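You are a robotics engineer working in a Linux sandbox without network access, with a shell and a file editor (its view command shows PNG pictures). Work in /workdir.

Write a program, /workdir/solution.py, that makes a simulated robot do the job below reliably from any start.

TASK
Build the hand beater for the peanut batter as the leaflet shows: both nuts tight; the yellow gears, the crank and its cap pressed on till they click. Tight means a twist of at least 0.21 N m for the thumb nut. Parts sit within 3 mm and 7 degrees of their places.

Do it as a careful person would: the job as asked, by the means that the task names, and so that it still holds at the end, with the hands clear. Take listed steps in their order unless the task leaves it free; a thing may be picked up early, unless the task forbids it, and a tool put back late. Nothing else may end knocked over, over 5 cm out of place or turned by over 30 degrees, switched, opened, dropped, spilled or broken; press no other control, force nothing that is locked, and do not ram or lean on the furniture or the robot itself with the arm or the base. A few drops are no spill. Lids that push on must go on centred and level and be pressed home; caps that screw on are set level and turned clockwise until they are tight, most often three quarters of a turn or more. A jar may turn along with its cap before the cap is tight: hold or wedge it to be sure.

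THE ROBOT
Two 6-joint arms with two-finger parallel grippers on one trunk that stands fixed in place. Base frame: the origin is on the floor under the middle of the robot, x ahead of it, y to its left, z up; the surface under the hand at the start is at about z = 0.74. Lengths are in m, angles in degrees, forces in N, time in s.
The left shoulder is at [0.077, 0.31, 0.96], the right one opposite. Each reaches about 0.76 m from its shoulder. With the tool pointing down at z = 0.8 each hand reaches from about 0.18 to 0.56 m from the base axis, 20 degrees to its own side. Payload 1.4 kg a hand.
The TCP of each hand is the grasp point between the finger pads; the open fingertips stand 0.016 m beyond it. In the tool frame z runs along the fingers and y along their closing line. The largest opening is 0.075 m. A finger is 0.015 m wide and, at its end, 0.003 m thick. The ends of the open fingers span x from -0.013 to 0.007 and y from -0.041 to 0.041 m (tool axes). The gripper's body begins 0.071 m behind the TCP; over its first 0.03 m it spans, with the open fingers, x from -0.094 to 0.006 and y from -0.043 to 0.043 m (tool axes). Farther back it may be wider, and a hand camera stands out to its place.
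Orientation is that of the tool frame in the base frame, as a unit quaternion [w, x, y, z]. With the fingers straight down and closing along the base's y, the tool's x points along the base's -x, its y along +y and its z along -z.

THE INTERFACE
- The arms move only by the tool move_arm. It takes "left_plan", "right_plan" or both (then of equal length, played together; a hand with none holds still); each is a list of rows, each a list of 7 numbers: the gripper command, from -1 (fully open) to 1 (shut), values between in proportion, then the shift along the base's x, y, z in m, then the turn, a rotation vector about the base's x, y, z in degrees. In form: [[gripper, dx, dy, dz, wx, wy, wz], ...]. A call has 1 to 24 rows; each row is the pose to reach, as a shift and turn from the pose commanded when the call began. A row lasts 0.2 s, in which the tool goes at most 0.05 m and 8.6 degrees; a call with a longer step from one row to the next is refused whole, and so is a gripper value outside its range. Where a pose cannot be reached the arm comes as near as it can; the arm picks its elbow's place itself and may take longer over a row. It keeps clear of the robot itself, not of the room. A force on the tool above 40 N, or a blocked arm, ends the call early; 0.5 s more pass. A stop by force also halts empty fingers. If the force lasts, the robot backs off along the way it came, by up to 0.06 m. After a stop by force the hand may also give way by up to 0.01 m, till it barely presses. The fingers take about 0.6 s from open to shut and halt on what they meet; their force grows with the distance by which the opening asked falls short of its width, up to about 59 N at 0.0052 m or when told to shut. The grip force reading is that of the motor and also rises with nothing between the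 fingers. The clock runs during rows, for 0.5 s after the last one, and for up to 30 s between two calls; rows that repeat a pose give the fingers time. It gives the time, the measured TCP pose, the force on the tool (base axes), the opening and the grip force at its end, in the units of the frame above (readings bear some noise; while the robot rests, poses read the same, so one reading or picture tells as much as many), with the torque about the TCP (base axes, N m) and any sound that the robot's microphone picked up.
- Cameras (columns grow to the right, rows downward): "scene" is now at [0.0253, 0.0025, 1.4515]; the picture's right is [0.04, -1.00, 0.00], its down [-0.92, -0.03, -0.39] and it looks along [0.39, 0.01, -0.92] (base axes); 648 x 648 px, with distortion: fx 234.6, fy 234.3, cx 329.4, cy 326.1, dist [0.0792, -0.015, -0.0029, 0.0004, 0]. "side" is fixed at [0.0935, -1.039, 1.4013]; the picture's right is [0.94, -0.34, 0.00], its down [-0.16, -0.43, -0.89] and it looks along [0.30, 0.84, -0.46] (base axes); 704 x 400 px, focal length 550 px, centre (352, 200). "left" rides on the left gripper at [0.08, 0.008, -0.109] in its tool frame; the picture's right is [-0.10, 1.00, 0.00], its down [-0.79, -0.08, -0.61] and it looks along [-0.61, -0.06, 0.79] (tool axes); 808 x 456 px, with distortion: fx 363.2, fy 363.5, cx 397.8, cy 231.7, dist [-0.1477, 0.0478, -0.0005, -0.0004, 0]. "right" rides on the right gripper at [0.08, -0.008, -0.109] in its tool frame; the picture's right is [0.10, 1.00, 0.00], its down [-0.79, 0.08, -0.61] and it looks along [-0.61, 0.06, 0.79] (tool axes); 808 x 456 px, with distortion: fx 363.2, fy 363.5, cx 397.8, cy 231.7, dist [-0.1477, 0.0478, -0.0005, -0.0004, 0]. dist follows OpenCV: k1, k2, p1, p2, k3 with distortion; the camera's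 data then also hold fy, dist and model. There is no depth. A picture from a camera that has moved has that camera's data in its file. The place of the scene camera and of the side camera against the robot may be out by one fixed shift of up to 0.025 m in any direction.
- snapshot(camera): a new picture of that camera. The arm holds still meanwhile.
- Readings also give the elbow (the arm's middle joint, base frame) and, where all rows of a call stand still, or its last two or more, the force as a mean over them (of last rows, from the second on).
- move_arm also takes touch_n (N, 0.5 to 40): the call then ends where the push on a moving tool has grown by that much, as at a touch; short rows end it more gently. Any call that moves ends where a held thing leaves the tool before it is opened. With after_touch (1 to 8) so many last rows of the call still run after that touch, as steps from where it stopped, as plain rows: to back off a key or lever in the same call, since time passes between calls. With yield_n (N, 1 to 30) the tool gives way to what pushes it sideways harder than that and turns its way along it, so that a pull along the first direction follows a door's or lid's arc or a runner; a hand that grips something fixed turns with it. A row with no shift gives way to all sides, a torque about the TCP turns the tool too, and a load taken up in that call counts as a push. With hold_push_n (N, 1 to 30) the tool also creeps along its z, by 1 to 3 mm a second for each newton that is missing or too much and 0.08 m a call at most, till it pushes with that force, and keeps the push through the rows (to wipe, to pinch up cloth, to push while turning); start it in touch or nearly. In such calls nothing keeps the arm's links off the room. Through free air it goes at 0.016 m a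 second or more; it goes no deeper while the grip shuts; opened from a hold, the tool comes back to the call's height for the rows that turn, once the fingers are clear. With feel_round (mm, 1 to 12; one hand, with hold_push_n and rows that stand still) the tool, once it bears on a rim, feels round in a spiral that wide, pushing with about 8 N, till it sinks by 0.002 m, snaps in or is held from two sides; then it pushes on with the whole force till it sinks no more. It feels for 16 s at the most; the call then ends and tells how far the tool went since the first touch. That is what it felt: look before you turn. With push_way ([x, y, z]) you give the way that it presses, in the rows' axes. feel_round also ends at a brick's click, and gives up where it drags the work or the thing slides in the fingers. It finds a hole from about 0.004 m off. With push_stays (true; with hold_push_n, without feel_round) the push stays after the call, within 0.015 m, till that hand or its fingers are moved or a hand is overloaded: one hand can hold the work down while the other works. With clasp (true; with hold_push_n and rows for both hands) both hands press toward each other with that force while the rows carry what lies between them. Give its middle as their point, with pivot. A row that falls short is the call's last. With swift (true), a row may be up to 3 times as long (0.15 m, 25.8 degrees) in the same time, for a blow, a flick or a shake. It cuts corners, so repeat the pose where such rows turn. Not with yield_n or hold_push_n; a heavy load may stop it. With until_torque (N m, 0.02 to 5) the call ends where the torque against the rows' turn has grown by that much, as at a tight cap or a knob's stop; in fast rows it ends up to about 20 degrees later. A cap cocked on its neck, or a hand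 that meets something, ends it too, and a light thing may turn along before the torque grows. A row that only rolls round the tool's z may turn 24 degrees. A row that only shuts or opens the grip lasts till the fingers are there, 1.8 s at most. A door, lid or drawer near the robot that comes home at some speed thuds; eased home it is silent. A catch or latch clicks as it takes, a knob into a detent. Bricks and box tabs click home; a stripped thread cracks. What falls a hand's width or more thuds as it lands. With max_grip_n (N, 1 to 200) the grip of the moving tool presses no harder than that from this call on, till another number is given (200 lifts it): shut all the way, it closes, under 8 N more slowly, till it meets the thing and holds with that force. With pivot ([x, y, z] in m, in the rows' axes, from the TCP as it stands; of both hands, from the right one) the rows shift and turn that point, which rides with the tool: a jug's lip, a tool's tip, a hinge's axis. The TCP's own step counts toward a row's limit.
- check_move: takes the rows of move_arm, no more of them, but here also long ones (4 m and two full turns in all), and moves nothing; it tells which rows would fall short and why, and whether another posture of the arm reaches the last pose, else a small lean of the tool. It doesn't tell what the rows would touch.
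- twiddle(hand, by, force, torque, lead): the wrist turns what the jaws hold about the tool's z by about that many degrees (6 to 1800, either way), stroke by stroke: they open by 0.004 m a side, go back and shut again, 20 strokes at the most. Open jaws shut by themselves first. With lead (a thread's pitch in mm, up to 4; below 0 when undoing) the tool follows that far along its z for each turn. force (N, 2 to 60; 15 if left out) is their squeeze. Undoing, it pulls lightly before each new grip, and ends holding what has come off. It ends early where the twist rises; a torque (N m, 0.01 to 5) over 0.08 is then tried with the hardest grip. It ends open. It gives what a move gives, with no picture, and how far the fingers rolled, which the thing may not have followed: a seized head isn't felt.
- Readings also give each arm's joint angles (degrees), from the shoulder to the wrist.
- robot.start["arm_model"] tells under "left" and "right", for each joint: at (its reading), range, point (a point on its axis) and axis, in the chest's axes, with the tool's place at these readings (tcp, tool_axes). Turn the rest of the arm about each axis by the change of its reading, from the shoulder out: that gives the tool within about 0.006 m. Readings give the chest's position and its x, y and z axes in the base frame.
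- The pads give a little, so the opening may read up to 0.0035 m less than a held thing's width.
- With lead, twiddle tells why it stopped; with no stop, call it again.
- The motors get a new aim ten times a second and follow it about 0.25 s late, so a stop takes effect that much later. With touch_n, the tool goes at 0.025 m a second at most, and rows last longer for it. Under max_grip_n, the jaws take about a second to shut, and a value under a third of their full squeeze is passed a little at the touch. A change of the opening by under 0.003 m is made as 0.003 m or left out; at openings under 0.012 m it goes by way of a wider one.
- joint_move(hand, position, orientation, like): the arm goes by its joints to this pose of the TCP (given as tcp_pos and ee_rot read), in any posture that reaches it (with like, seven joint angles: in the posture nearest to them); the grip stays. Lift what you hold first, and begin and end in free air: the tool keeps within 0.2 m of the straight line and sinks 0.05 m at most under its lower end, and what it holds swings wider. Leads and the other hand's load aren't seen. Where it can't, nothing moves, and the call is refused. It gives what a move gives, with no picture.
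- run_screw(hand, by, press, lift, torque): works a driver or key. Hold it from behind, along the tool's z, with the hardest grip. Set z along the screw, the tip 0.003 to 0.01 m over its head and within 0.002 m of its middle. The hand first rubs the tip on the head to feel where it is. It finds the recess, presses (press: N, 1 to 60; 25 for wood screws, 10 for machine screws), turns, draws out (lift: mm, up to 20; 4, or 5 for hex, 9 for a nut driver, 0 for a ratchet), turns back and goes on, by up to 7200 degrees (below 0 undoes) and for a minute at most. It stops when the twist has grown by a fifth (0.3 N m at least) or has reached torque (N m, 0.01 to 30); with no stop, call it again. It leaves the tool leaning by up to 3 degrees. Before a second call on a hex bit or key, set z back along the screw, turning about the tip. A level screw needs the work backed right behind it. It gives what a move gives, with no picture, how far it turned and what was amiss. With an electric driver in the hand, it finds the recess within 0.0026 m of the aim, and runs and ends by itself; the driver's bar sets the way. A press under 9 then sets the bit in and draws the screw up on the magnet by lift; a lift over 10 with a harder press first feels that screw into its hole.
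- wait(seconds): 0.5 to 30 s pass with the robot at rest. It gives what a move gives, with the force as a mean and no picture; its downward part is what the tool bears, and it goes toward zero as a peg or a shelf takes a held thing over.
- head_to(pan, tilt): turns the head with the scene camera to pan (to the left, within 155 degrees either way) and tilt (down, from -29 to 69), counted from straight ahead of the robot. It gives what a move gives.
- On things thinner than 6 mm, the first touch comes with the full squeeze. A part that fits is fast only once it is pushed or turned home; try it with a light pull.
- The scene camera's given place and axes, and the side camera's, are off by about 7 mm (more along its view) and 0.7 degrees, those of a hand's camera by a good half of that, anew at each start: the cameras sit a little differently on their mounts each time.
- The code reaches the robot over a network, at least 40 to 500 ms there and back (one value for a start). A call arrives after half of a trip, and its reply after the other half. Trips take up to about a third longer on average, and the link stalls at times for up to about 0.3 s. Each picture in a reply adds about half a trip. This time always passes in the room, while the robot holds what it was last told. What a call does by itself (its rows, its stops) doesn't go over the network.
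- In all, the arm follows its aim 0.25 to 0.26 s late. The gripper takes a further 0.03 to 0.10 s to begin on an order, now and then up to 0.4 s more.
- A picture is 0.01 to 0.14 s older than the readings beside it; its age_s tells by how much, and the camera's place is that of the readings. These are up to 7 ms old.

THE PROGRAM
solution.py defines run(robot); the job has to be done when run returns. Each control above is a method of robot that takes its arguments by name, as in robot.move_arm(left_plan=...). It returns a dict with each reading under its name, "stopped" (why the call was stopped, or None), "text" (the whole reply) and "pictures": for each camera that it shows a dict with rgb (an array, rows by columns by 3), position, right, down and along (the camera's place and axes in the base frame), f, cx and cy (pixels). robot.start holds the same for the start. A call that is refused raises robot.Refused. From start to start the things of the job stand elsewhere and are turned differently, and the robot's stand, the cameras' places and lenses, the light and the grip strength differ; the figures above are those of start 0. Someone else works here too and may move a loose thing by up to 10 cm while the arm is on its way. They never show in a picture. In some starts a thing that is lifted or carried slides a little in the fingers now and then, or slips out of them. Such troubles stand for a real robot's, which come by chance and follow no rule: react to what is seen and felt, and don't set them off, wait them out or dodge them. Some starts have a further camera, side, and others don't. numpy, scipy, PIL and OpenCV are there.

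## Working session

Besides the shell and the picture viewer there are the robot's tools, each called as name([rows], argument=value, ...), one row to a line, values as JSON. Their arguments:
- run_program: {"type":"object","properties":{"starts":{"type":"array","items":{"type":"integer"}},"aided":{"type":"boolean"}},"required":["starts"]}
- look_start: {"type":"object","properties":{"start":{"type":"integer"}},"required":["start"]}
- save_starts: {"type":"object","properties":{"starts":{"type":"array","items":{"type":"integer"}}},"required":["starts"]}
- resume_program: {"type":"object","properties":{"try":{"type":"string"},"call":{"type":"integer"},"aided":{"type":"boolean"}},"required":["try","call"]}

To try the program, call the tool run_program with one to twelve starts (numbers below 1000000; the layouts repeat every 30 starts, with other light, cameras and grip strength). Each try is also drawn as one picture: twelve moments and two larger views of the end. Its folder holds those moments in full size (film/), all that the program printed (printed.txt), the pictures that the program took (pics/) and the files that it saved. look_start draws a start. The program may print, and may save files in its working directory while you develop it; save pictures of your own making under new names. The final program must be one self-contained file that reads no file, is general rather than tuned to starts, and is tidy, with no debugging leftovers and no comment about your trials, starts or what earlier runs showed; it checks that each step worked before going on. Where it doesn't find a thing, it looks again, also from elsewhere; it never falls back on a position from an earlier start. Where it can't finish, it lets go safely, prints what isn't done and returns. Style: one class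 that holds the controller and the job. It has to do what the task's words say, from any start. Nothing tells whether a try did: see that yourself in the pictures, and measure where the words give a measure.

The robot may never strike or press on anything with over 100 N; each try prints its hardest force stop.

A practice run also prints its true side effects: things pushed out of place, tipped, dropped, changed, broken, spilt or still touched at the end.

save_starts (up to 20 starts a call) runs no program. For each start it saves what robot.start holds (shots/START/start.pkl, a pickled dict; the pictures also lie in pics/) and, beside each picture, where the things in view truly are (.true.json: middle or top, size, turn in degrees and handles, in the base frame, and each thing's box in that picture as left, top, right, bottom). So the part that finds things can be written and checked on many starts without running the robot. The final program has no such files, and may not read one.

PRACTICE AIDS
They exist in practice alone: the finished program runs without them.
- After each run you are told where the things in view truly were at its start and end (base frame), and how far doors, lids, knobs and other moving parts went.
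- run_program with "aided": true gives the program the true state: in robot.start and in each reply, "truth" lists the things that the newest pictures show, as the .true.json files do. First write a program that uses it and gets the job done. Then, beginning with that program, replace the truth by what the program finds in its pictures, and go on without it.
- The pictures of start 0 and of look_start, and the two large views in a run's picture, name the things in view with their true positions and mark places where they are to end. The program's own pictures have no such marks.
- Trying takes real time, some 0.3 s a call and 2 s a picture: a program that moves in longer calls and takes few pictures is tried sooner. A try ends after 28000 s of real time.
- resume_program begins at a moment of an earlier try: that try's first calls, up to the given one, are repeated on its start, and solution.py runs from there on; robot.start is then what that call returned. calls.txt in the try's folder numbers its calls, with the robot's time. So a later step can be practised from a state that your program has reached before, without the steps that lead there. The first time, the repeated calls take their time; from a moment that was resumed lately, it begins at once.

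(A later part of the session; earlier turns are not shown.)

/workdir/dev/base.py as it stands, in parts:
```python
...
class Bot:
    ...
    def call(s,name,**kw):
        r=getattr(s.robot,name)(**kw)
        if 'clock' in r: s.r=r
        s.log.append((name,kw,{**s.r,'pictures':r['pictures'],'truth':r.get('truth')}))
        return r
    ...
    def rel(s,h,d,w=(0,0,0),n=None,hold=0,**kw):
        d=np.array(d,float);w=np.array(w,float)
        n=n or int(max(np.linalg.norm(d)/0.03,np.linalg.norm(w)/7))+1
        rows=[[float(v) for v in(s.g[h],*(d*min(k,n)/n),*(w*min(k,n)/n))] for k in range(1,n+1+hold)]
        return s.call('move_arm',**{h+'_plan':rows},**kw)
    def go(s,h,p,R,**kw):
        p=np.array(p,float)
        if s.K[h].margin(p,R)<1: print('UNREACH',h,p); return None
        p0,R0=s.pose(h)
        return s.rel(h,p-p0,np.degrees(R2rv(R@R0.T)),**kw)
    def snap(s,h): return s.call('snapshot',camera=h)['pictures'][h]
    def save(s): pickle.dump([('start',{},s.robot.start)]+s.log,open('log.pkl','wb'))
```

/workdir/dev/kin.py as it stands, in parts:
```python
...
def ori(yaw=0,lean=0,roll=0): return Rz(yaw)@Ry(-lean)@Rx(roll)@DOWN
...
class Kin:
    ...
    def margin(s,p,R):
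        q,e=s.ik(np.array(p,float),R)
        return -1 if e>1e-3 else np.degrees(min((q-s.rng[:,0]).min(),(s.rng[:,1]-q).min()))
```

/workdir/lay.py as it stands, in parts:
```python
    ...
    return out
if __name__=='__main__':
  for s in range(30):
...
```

```bash
cd /workdir; cat > dev/mont.py <<'E'
import sys,pickle,cv2,numpy as np
def load(run):
    import glob
    return pickle.load(open(glob.glob(f'/workdir/runs/{int(run):03d}_*/log.pkl')[0],'rb'))
def pic(L,i): return list(L[i][2]['pictures'].values())[0]
def mont(ims,cols,out='/workdir/v/m.png'):
    h=max(i.shape[0] for i in ims);w=max(i.shape[1] for i in ims)
    ims=[cv2.copyMakeBorder(i,0,h-i.shape[0],0,w-i.shape[1],cv2.BORDER_CONSTANT) for i in ims]
    while len(ims)%cols: ims.append(ims[0]*0)
    cv2.imwrite(out,np.vstack([np.hstack(ims[i:i+cols]) for i in range(0,len(ims),cols)])[:,:,::-1])
if __name__=='__main__':
    L=load(sys.argv[1]); cols=int(sys.argv[2]); sc=float(sys.argv[3]); ims=[]
    for a in sys.argv[4:]:
        a=[int(x) for x in a.split(',')]
        im=pic(L,a[0])['rgb'][::-1,::-1]
        if len(a)>1: im=im[a[2]:a[2]+a[4],a[1]:a[1]+a[3]]
        im=cv2.resize(im,None,fx=sc,fy=sc,interpolation=cv2.INTER_CUBIC if sc>1 else cv2.INTER_AREA)
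        cv2.putText(im,str(a[0]),(5,20),0,0.7,(255,255,0),2); ims.append(im)
    mont(ims,cols)
E
python3 dev/mont.py 4 4 0.6 $(seq 2 2 48)
```

```text
(no output)
```

View /workdir/v/m.png

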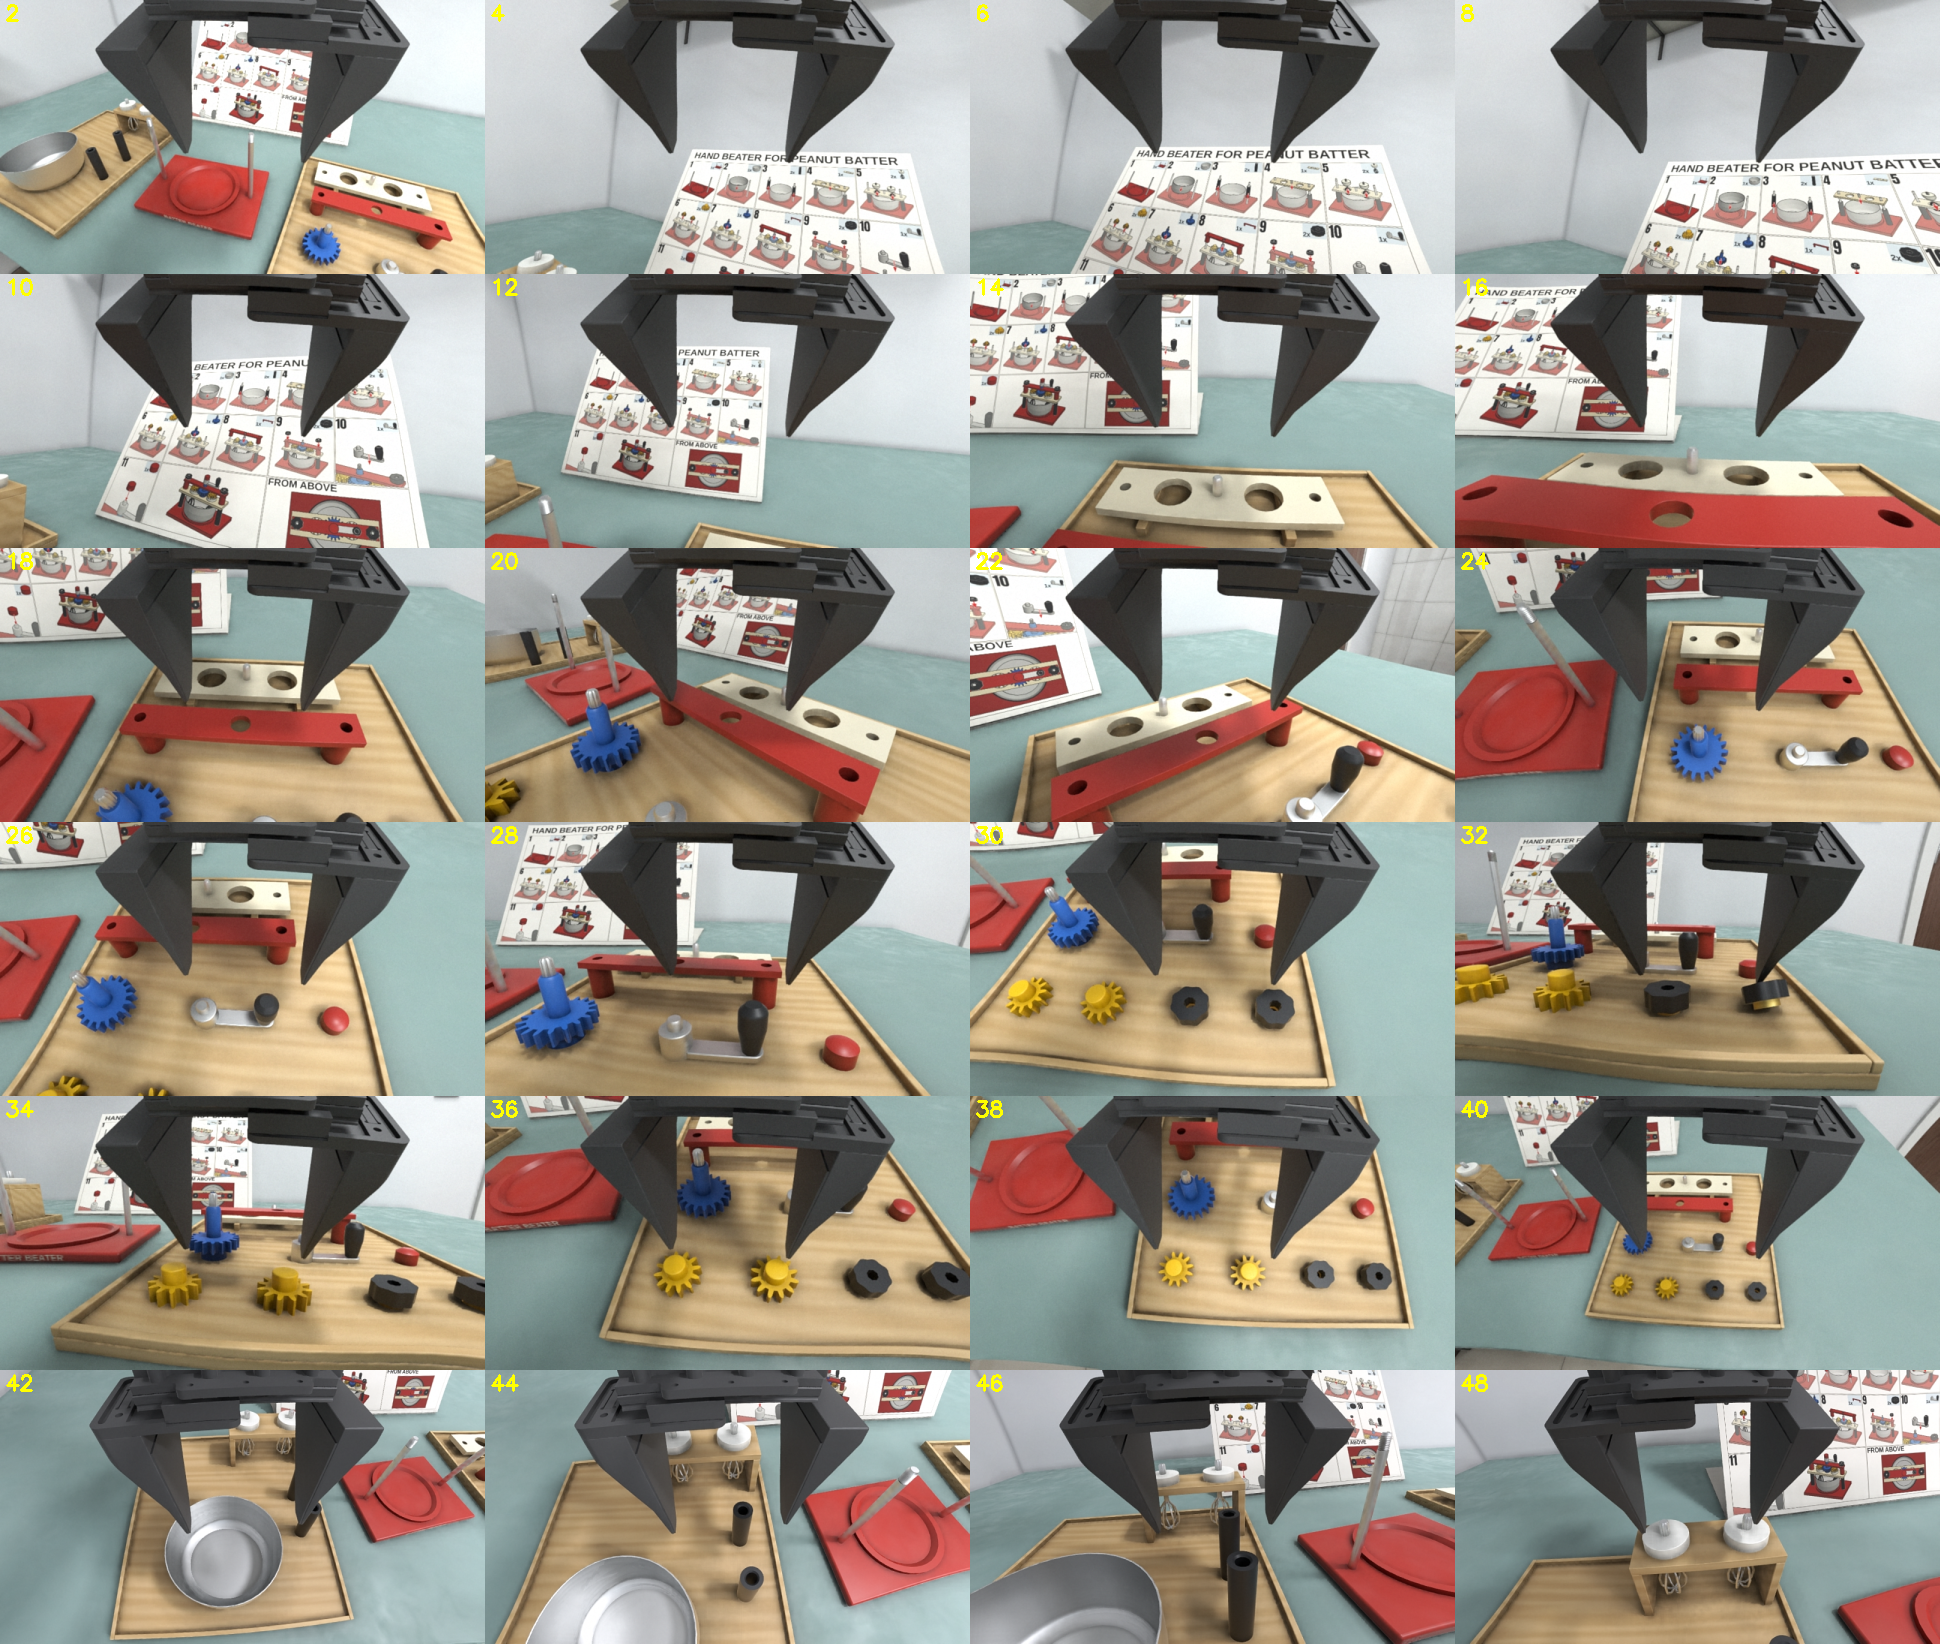

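```bash
cd /workdir; python3 dev/mont.py 4 1 3 10,150,120,570,336 8,330,250,478,206; cp v/m.png v/a.png; python3 dev/mont.py 4 2 1 50 52 56 58 60 62 64 66
```

```text
(no output)
```

View /workdir/v/a.png

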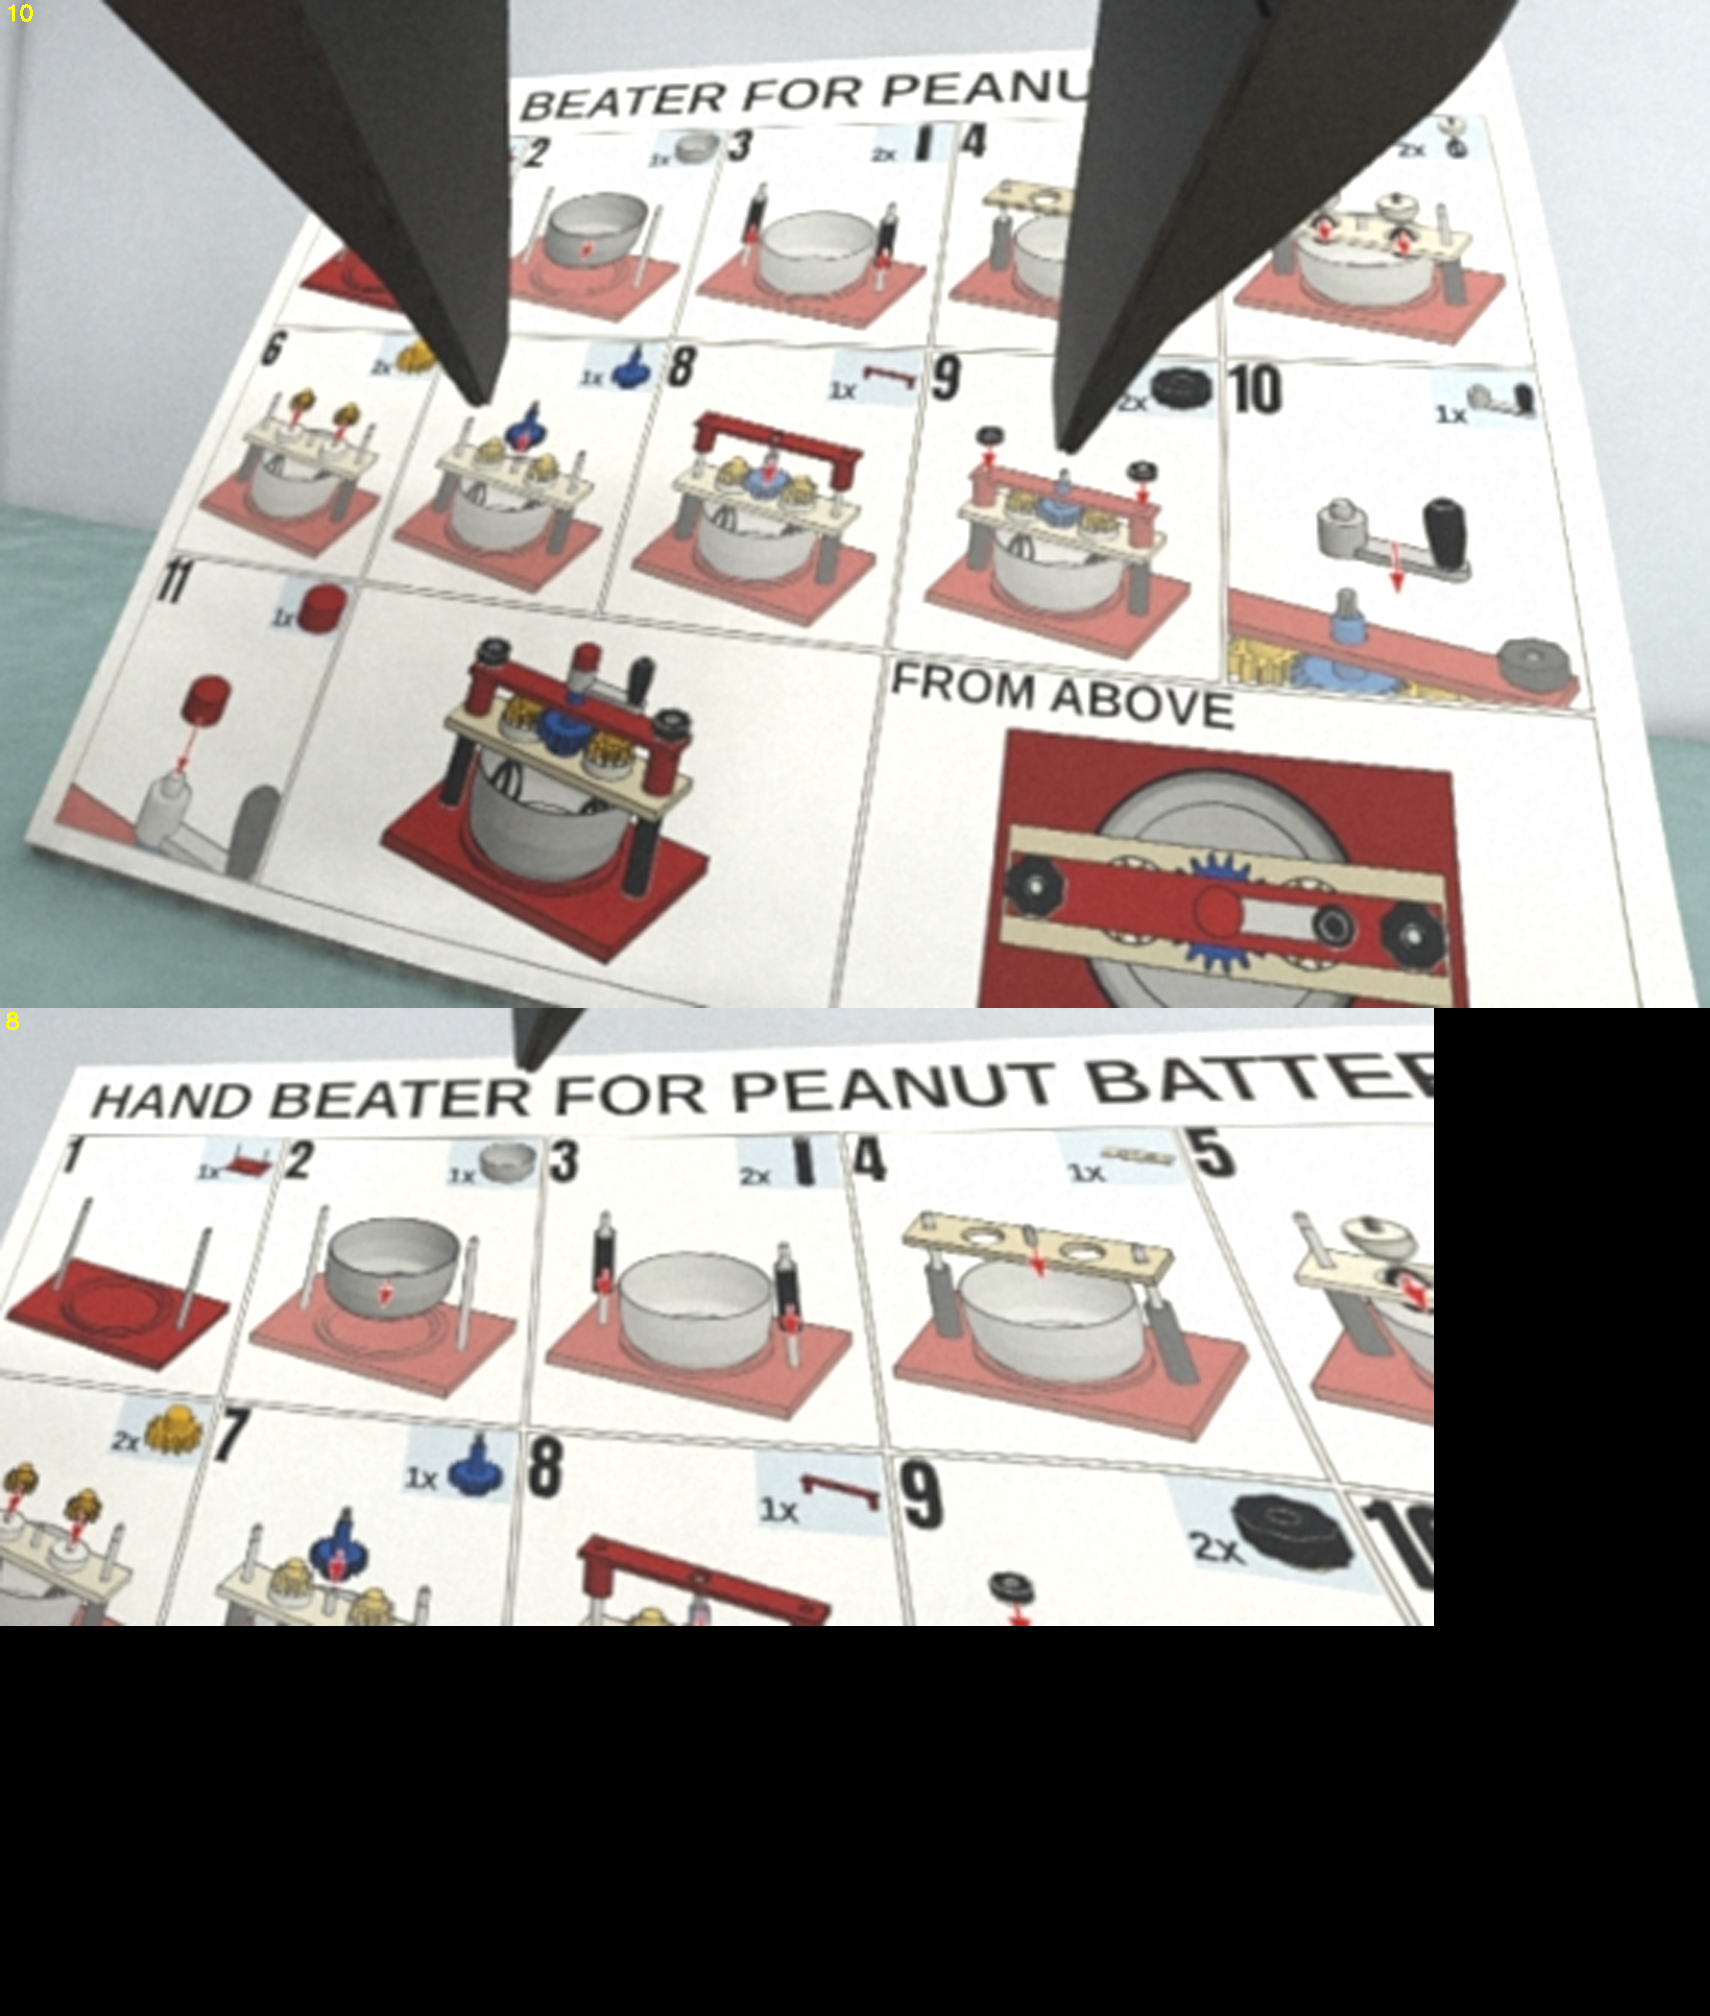

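View /workdir/v/m.png

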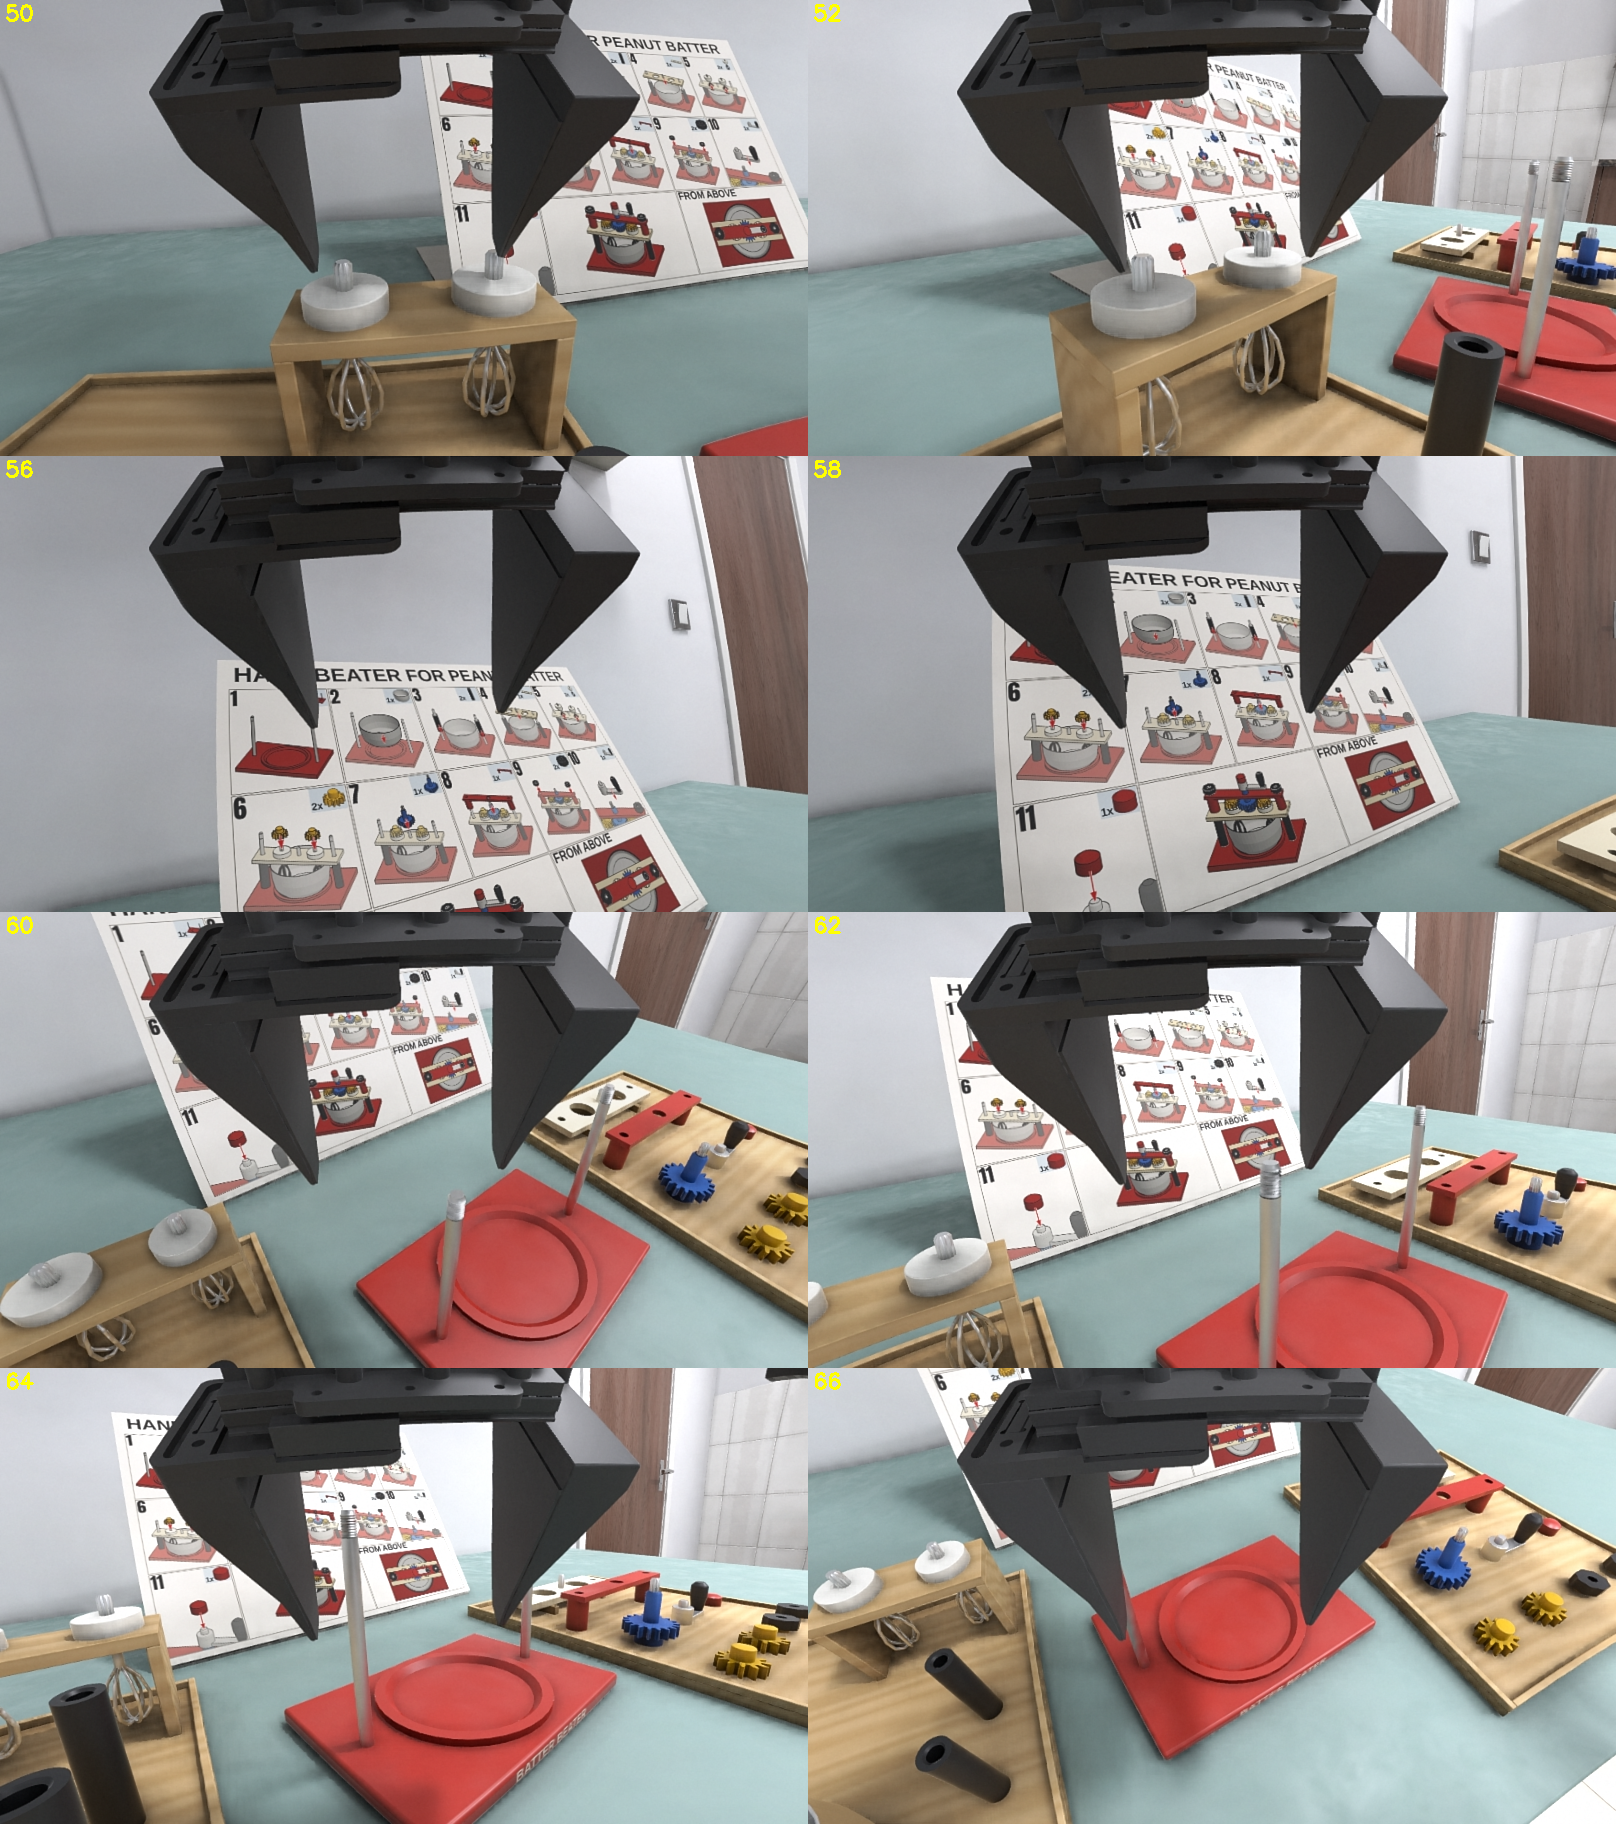

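```bash
cd /workdir; python3 dev/mont.py 4 3 3.5 28,30,210,170,180 28,270,280,185,130 28,440,280,185,130 32,300,240,185,110 32,440,240,185,110 34,230,260,185,120 34,290,150,185,140 36,410,250,185,110 36,580,250,185,110 50,280,240,185,200 52,620,140,185,240 16,290,270,185,110
```

```text
(no output)
```

View /workdir/v/m.png

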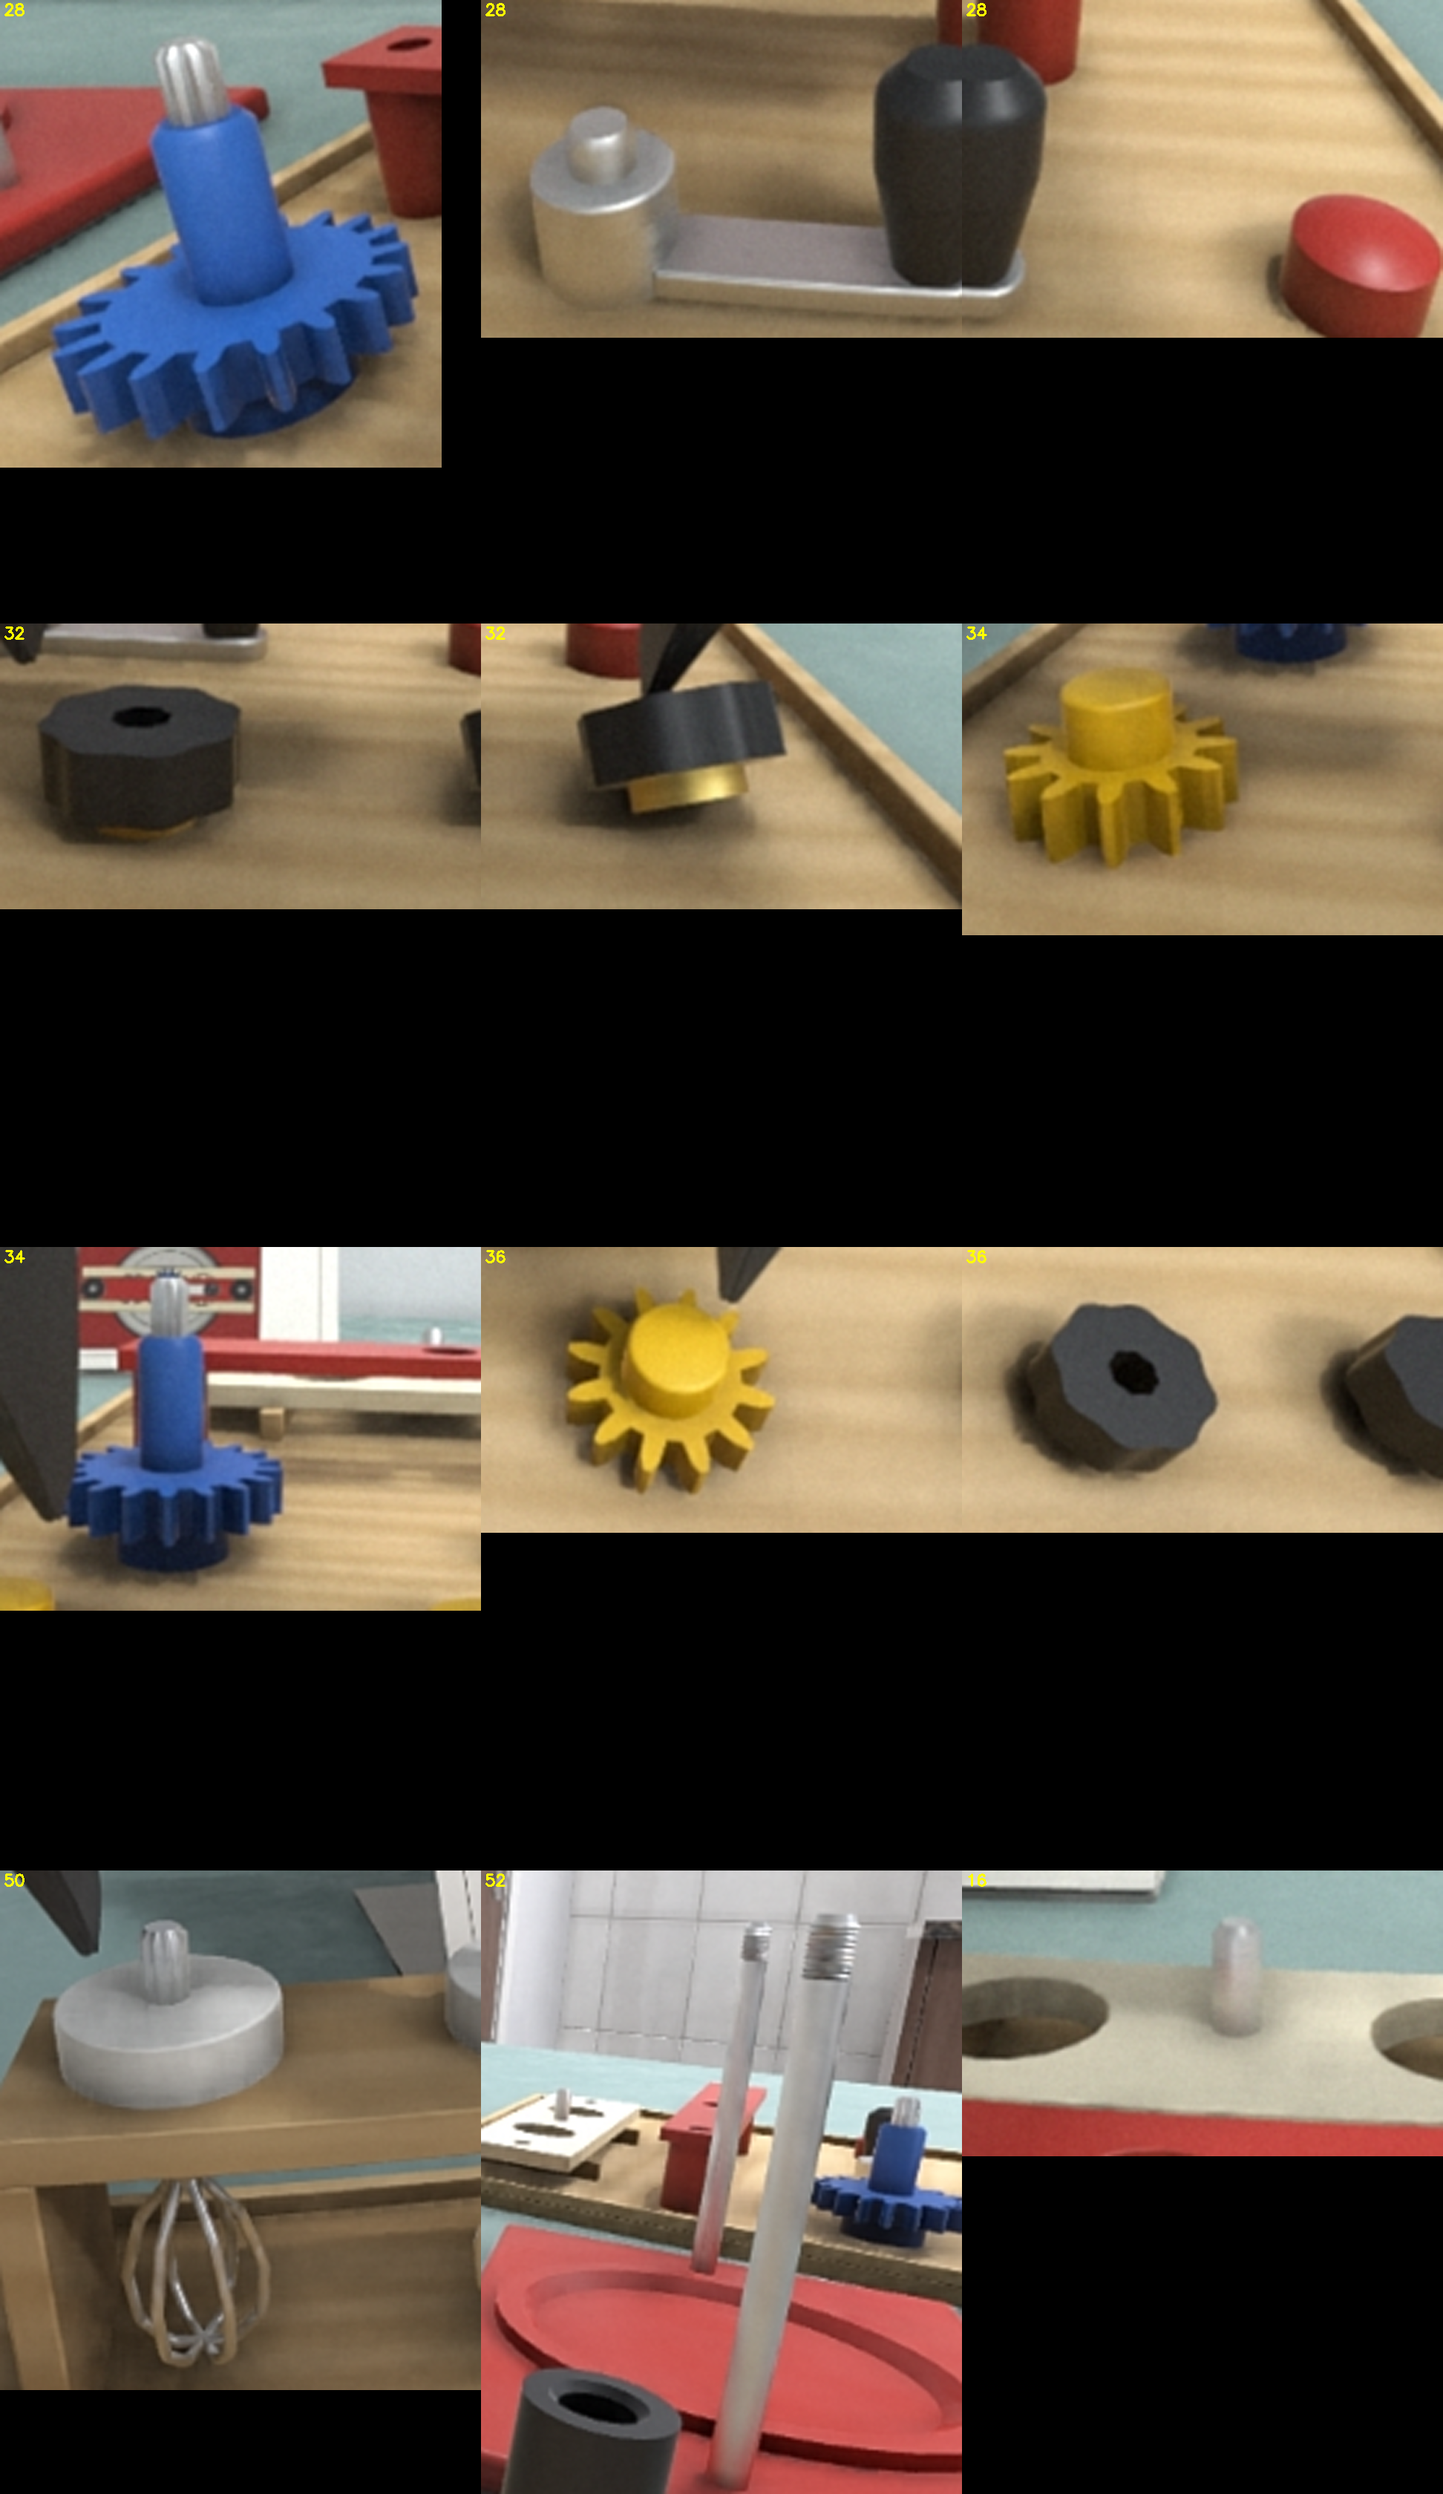

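```bash
cd /workdir; cat > solution.py <<'E'
import sys; sys.path.insert(0,'/workdir/dev')
from base import *
def run(robot):
    b=Bot(robot); rng=np.random.default_rng(1)
    def v(h,p,y,l,r=0,cam=None):
        if b.go(h,p,ori(y,l,r)): b.snap(cam or h)
    R='right';L='left'
    S=[t for t in robot.start['truth'] if t['name']=='beater stand'][0]['centre']
    b.go(R,(0.35,-0.35,0.97),ori(0,20)); b.go(L,(0.35,0.4,0.97),ori(0,20)); b.snap('scene')
    for h,o,sg in((R,L,-1),(L,R,1)):
        b.go(h,(0.42,sg*0.06,1.08),ori(-sg*90,50))
        for p,y,l in(((0.42,-sg*0.05,1.0),0,30),((0.42,-sg*0.04,1.0),sg*45,30),((0.42,-sg*0.05,1.0),sg*90,40),((0.42,-sg*0.10,1.0),-sg*30,30)):
            v(o,p,y,l,cam=h)
        v(o,(0.47,-sg*0.17,1.0),0,40,cam=h)
        b.go(o,(0.45,-sg*0.35,0.97),ori(0,20))
        b.go(h,(0.5,sg*0.35,1.05),ori(0,65))
        for g in(-1,-0.5,0,0.5,0.8,1,-1):
            b.g[h]=g; b.rel(h,(0,0,0),hold=2); b.snap(h)
        b.go(h,(0.45,sg*0.35,0.97),ori(0,20))
    for h,sg in((R,-1),(L,1)):
        n=0
        while n<22:
            y=-sg*rng.uniform(-10,70); l=rng.uniform(5,40); back=rng.uniform(0.0,0.12)
            p=np.array([S[0]-back*np.cos(np.radians(y)),S[1]-back*np.sin(np.radians(y))+rng.uniform(-.05,.05),rng.uniform(0.925,0.95)])
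            r=rng.uniform(-8,8)
            if b.K[h].margin(p,ori(y,l,r))<12: continue
            v(h,p,y,l,r); n+=1
        v(h,(S[0]-0.03,S[1]+sg*0.04,0.925),-sg*30,32)
        for ax in range(3):
            for st in [1]*5+[-1]*10+[1]*5:
                b.rel(h,np.eye(3)[ax]*st*0.001); b.snap(h)
        b.go(h,(0.40,sg*0.35,0.97),ori(0,20))
    b.save()
E
```

```text
(no output)
```

run_program(starts=[0,3], aided=true)

```text
start 0: the program ran to its end; ended at 387 s after 393 calls; force stops 0; side effects: none; picture: runs/005_start0/film.png
truly, at the start (base frame, m): beater stand middle [0.506, 0.018, 0.808], turned -82.0 degrees; beater bowl middle [0.412, 0.319, 0.778], turned -89.0 degrees; gear deck middle [0.608, -0.248, 0.771], turned -91.0 degrees; spacer sleeve middle [0.508, 0.215, 0.781], turned -89.0 degrees; beater whisk middle [0.598, 0.281, 0.795], turned -89.0 degrees; spacer sleeve middle [0.448, 0.215, 0.781], turned -89.0 degrees; beater whisk middle [0.598, 0.216, 0.795], turned -89.0 degrees; large gear middle [0.465, -0.182, 0.778], turned -91.0 degrees; gear bridge middle [0.533, -0.247, 0.767], turned -91.0 degrees; small gear middle [0.391, -0.171, 0.758], turned -91.0 degrees; thumb nut middle [0.389, -0.311, 0.755], turned -91.0 degrees; small gear middle [0.39, -0.241, 0.758], turned -91.0 degrees; thumb nut middle [0.388, -0.371, 0.755], turned -91.0 degrees; beater crank middle [0.464, -0.29, 0.767], turned -91.0 degrees; hub cap middle [0.463, -0.372, 0.755], turned -91.0 degrees; gear tray middle [0.499, -0.267, 0.749], turned -91.0 degrees
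truly, at the end (base frame, m): beater stand middle [0.506, 0.018, 0.808], turned -82.0 degrees; beater bowl middle [0.412, 0.319, 0.778], turned -89.0 degrees; gear deck middle [0.608, -0.248, 0.771], turned -91.0 degrees; spacer sleeve middle [0.508, 0.215, 0.781], turned -89.0 degrees; beater whisk middle [0.598, 0.281, 0.795], turned -89.0 degrees; spacer sleeve middle [0.448, 0.215, 0.781], turned -89.0 degrees; beater whisk middle [0.598, 0.216, 0.795], turned -89.0 degrees; large gear middle [0.465, -0.182, 0.778], turned -91.0 degrees; gear bridge middle [0.533, -0.247, 0.767], turned -91.0 degrees; small gear middle [0.391, -0.171, 0.758], turned -91.0 degrees; thumb nut middle [0.389, -0.311, 0.755], turned -91.0 degrees; small gear middle [0.39, -0.241, 0.758], turned -91.0 degrees; thumb nut middle [0.388, -0.371, 0.755], turned -91.0 degrees; beater crank middle [0.464, -0.29, 0.767], turned -91.0 degrees; hub cap middle [0.463, -0.372, 0.755], turned -91.0 degrees; whisk tray middle [0.487, 0.315, 0.778], turned -89.0 degrees

start 3: the program ran to its end; ended at 323 s after 393 calls; force stops 0; side effects: none; picture: runs/005_start3/film.png
truly, at the start (base frame, m): beater stand middle [0.459, 0.072, 0.808], turned -91.0 degrees; beater bowl middle [0.376, 0.357, 0.778], turned -90.0 degrees; gear deck middle [0.56, -0.198, 0.771], turned -90.0 degrees; spacer sleeve middle [0.471, 0.253, 0.781], turned -90.0 degrees; beater whisk middle [0.561, 0.318, 0.795], turned -90.0 degrees; spacer sleeve middle [0.411, 0.252, 0.781], turned -90.0 degrees; beater whisk middle [0.561, 0.253, 0.795], turned -90.0 degrees; large gear middle [0.417, -0.134, 0.778], turned -90.0 degrees; gear bridge middle [0.485, -0.198, 0.767], turned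 -90.0 degrees; small gear middle [0.342, -0.124, 0.758], turned -90.0 degrees; thumb nut middle [0.343, -0.264, 0.755], turned -90.0 degrees; small gear middle [0.342, -0.194, 0.758], turned -90.0 degrees; thumb nut middle [0.343, -0.324, 0.755], turned -90.0 degrees; beater crank middle [0.418, -0.242, 0.767], turned -90.0 degrees; hub cap middle [0.418, -0.324, 0.755], turned -90.0 degrees; whisk tray middle [0.451, 0.353, 0.778], turned -90.0 degrees
truly, at the end (base frame, m): beater stand middle [0.459, 0.072, 0.808], turned -91.0 degrees; beater bowl middle [0.376, 0.357, 0.778], turned -90.0 degrees; gear deck middle [0.56, -0.198, 0.771], turned -90.0 degrees; spacer sleeve middle [0.471, 0.253, 0.781], turned -90.0 degrees; beater whisk middle [0.561, 0.318, 0.795], turned -90.0 degrees; spacer sleeve middle [0.411, 0.252, 0.781], turned -90.0 degrees; beater whisk middle [0.561, 0.253, 0.795], turned -90.0 degrees; large gear middle [0.417, -0.134, 0.778], turned -90.0 degrees; gear bridge middle [0.485, -0.198, 0.767], turned -90.0 degrees; small gear middle [0.342, -0.124, 0.758], turned -90.0 degrees; thumb nut middle [0.343, -0.264, 0.755], turned -90.0 degrees; small gear middle [0.342, -0.194, 0.758], turned -90.0 degrees; thumb nut middle [0.343, -0.324, 0.755], turned -90.0 degrees; beater crank middle [0.418, -0.242, 0.767], turned -90.0 degrees; hub cap middle [0.418, -0.324, 0.755], turned -90.0 degrees; whisk tray middle [0.451, 0.353, 0.778], turned -90.0 degrees
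```

```bash
cd /workdir; df -h . | tail -1; du -sh runs/*; sed -i "s|f'/workdir/runs/{int(run):03d}_\*/log.pkl'|'/workdir/runs/%03d_%s/log.pkl'%(int(str(run).split(':')[0]),'start'+str(run).split(':')[1] if ':' in str(run) else '*')|" dev/mont.py; python3 dev/mont.py 5:0 2 1 6 8 10 12 14 18 24 28; ls -l --time-style=full-iso runs/005_start0/pics | sed -n '2p;20p;$p'; ls -l --time-style=full-iso runs/005_start3/ runs/005_start0
```

```text
/dev/vda        252G  2.3G   79G   3% /
18M	runs/003_start0
60M	runs/004_start0
306M	runs/005_start0
302M	runs/005_start3
-rw-r--r-- 1 agent agent    277 1970-01-01 00:00:00.000000000 +0000 000_left.json
-rw-r--r-- 1 agent agent    281 1970-01-01 00:00:00.000000000 +0000 017_right.json
-rw-r--r-- 1 agent agent 485056 1970-01-01 00:00:00.000000000 +0000 431_left.png
runs/005_start0:
total 213020
-rw-r--r-- 1 agent agent      8076 1970-01-01 00:00:00.000000000 +0000 calls.txt
drwxr-xr-x 2 agent agent      4096 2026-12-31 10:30:47.269012128 +0000 film
-rw-r--r-- 1 agent agent   1008058 1970-01-01 00:00:00.000000000 +0000 film.png
-rw-r--r-- 1 agent agent 217083086 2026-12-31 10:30:34.665011597 +0000 log.pkl
drwxr-xr-x 2 agent agent     20480 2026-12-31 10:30:32.879408904 +0000 pics
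-rw-r--r-- 1 agent agent         0 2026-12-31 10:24:39.548150092 +0000 printed.txt
-rw-r--r-- 1 agent agent      1598 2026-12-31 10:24:39.273832055 +0000 solution.py

runs/005_start3/:
total 213000
-rw-r--r-- 1 agent agent      8068 1970-01-01 00:00:00.000000000 +0000 calls.txt
drwxr-xr-x 2 agent agent      4096 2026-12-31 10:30:07.821010464 +0000 film
-rw-r--r-- 1 agent agent    984275 1970-01-01 00:00:00.000000000 +0000 film.png
-rw-r--r-- 1 agent agent 217083250 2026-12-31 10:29:56.009009966 +0000 log.pkl
drwxr-xr-x 2 agent agent     20480 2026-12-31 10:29:53.828330912 +0000 pics
-rw-r--r-- 1 agent agent         0 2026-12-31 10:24:40.504725576 +0000 printed.txt
-rw-r--r-- 1 agent agent      1598 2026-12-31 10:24:40.223510225 +0000 solution.py
```

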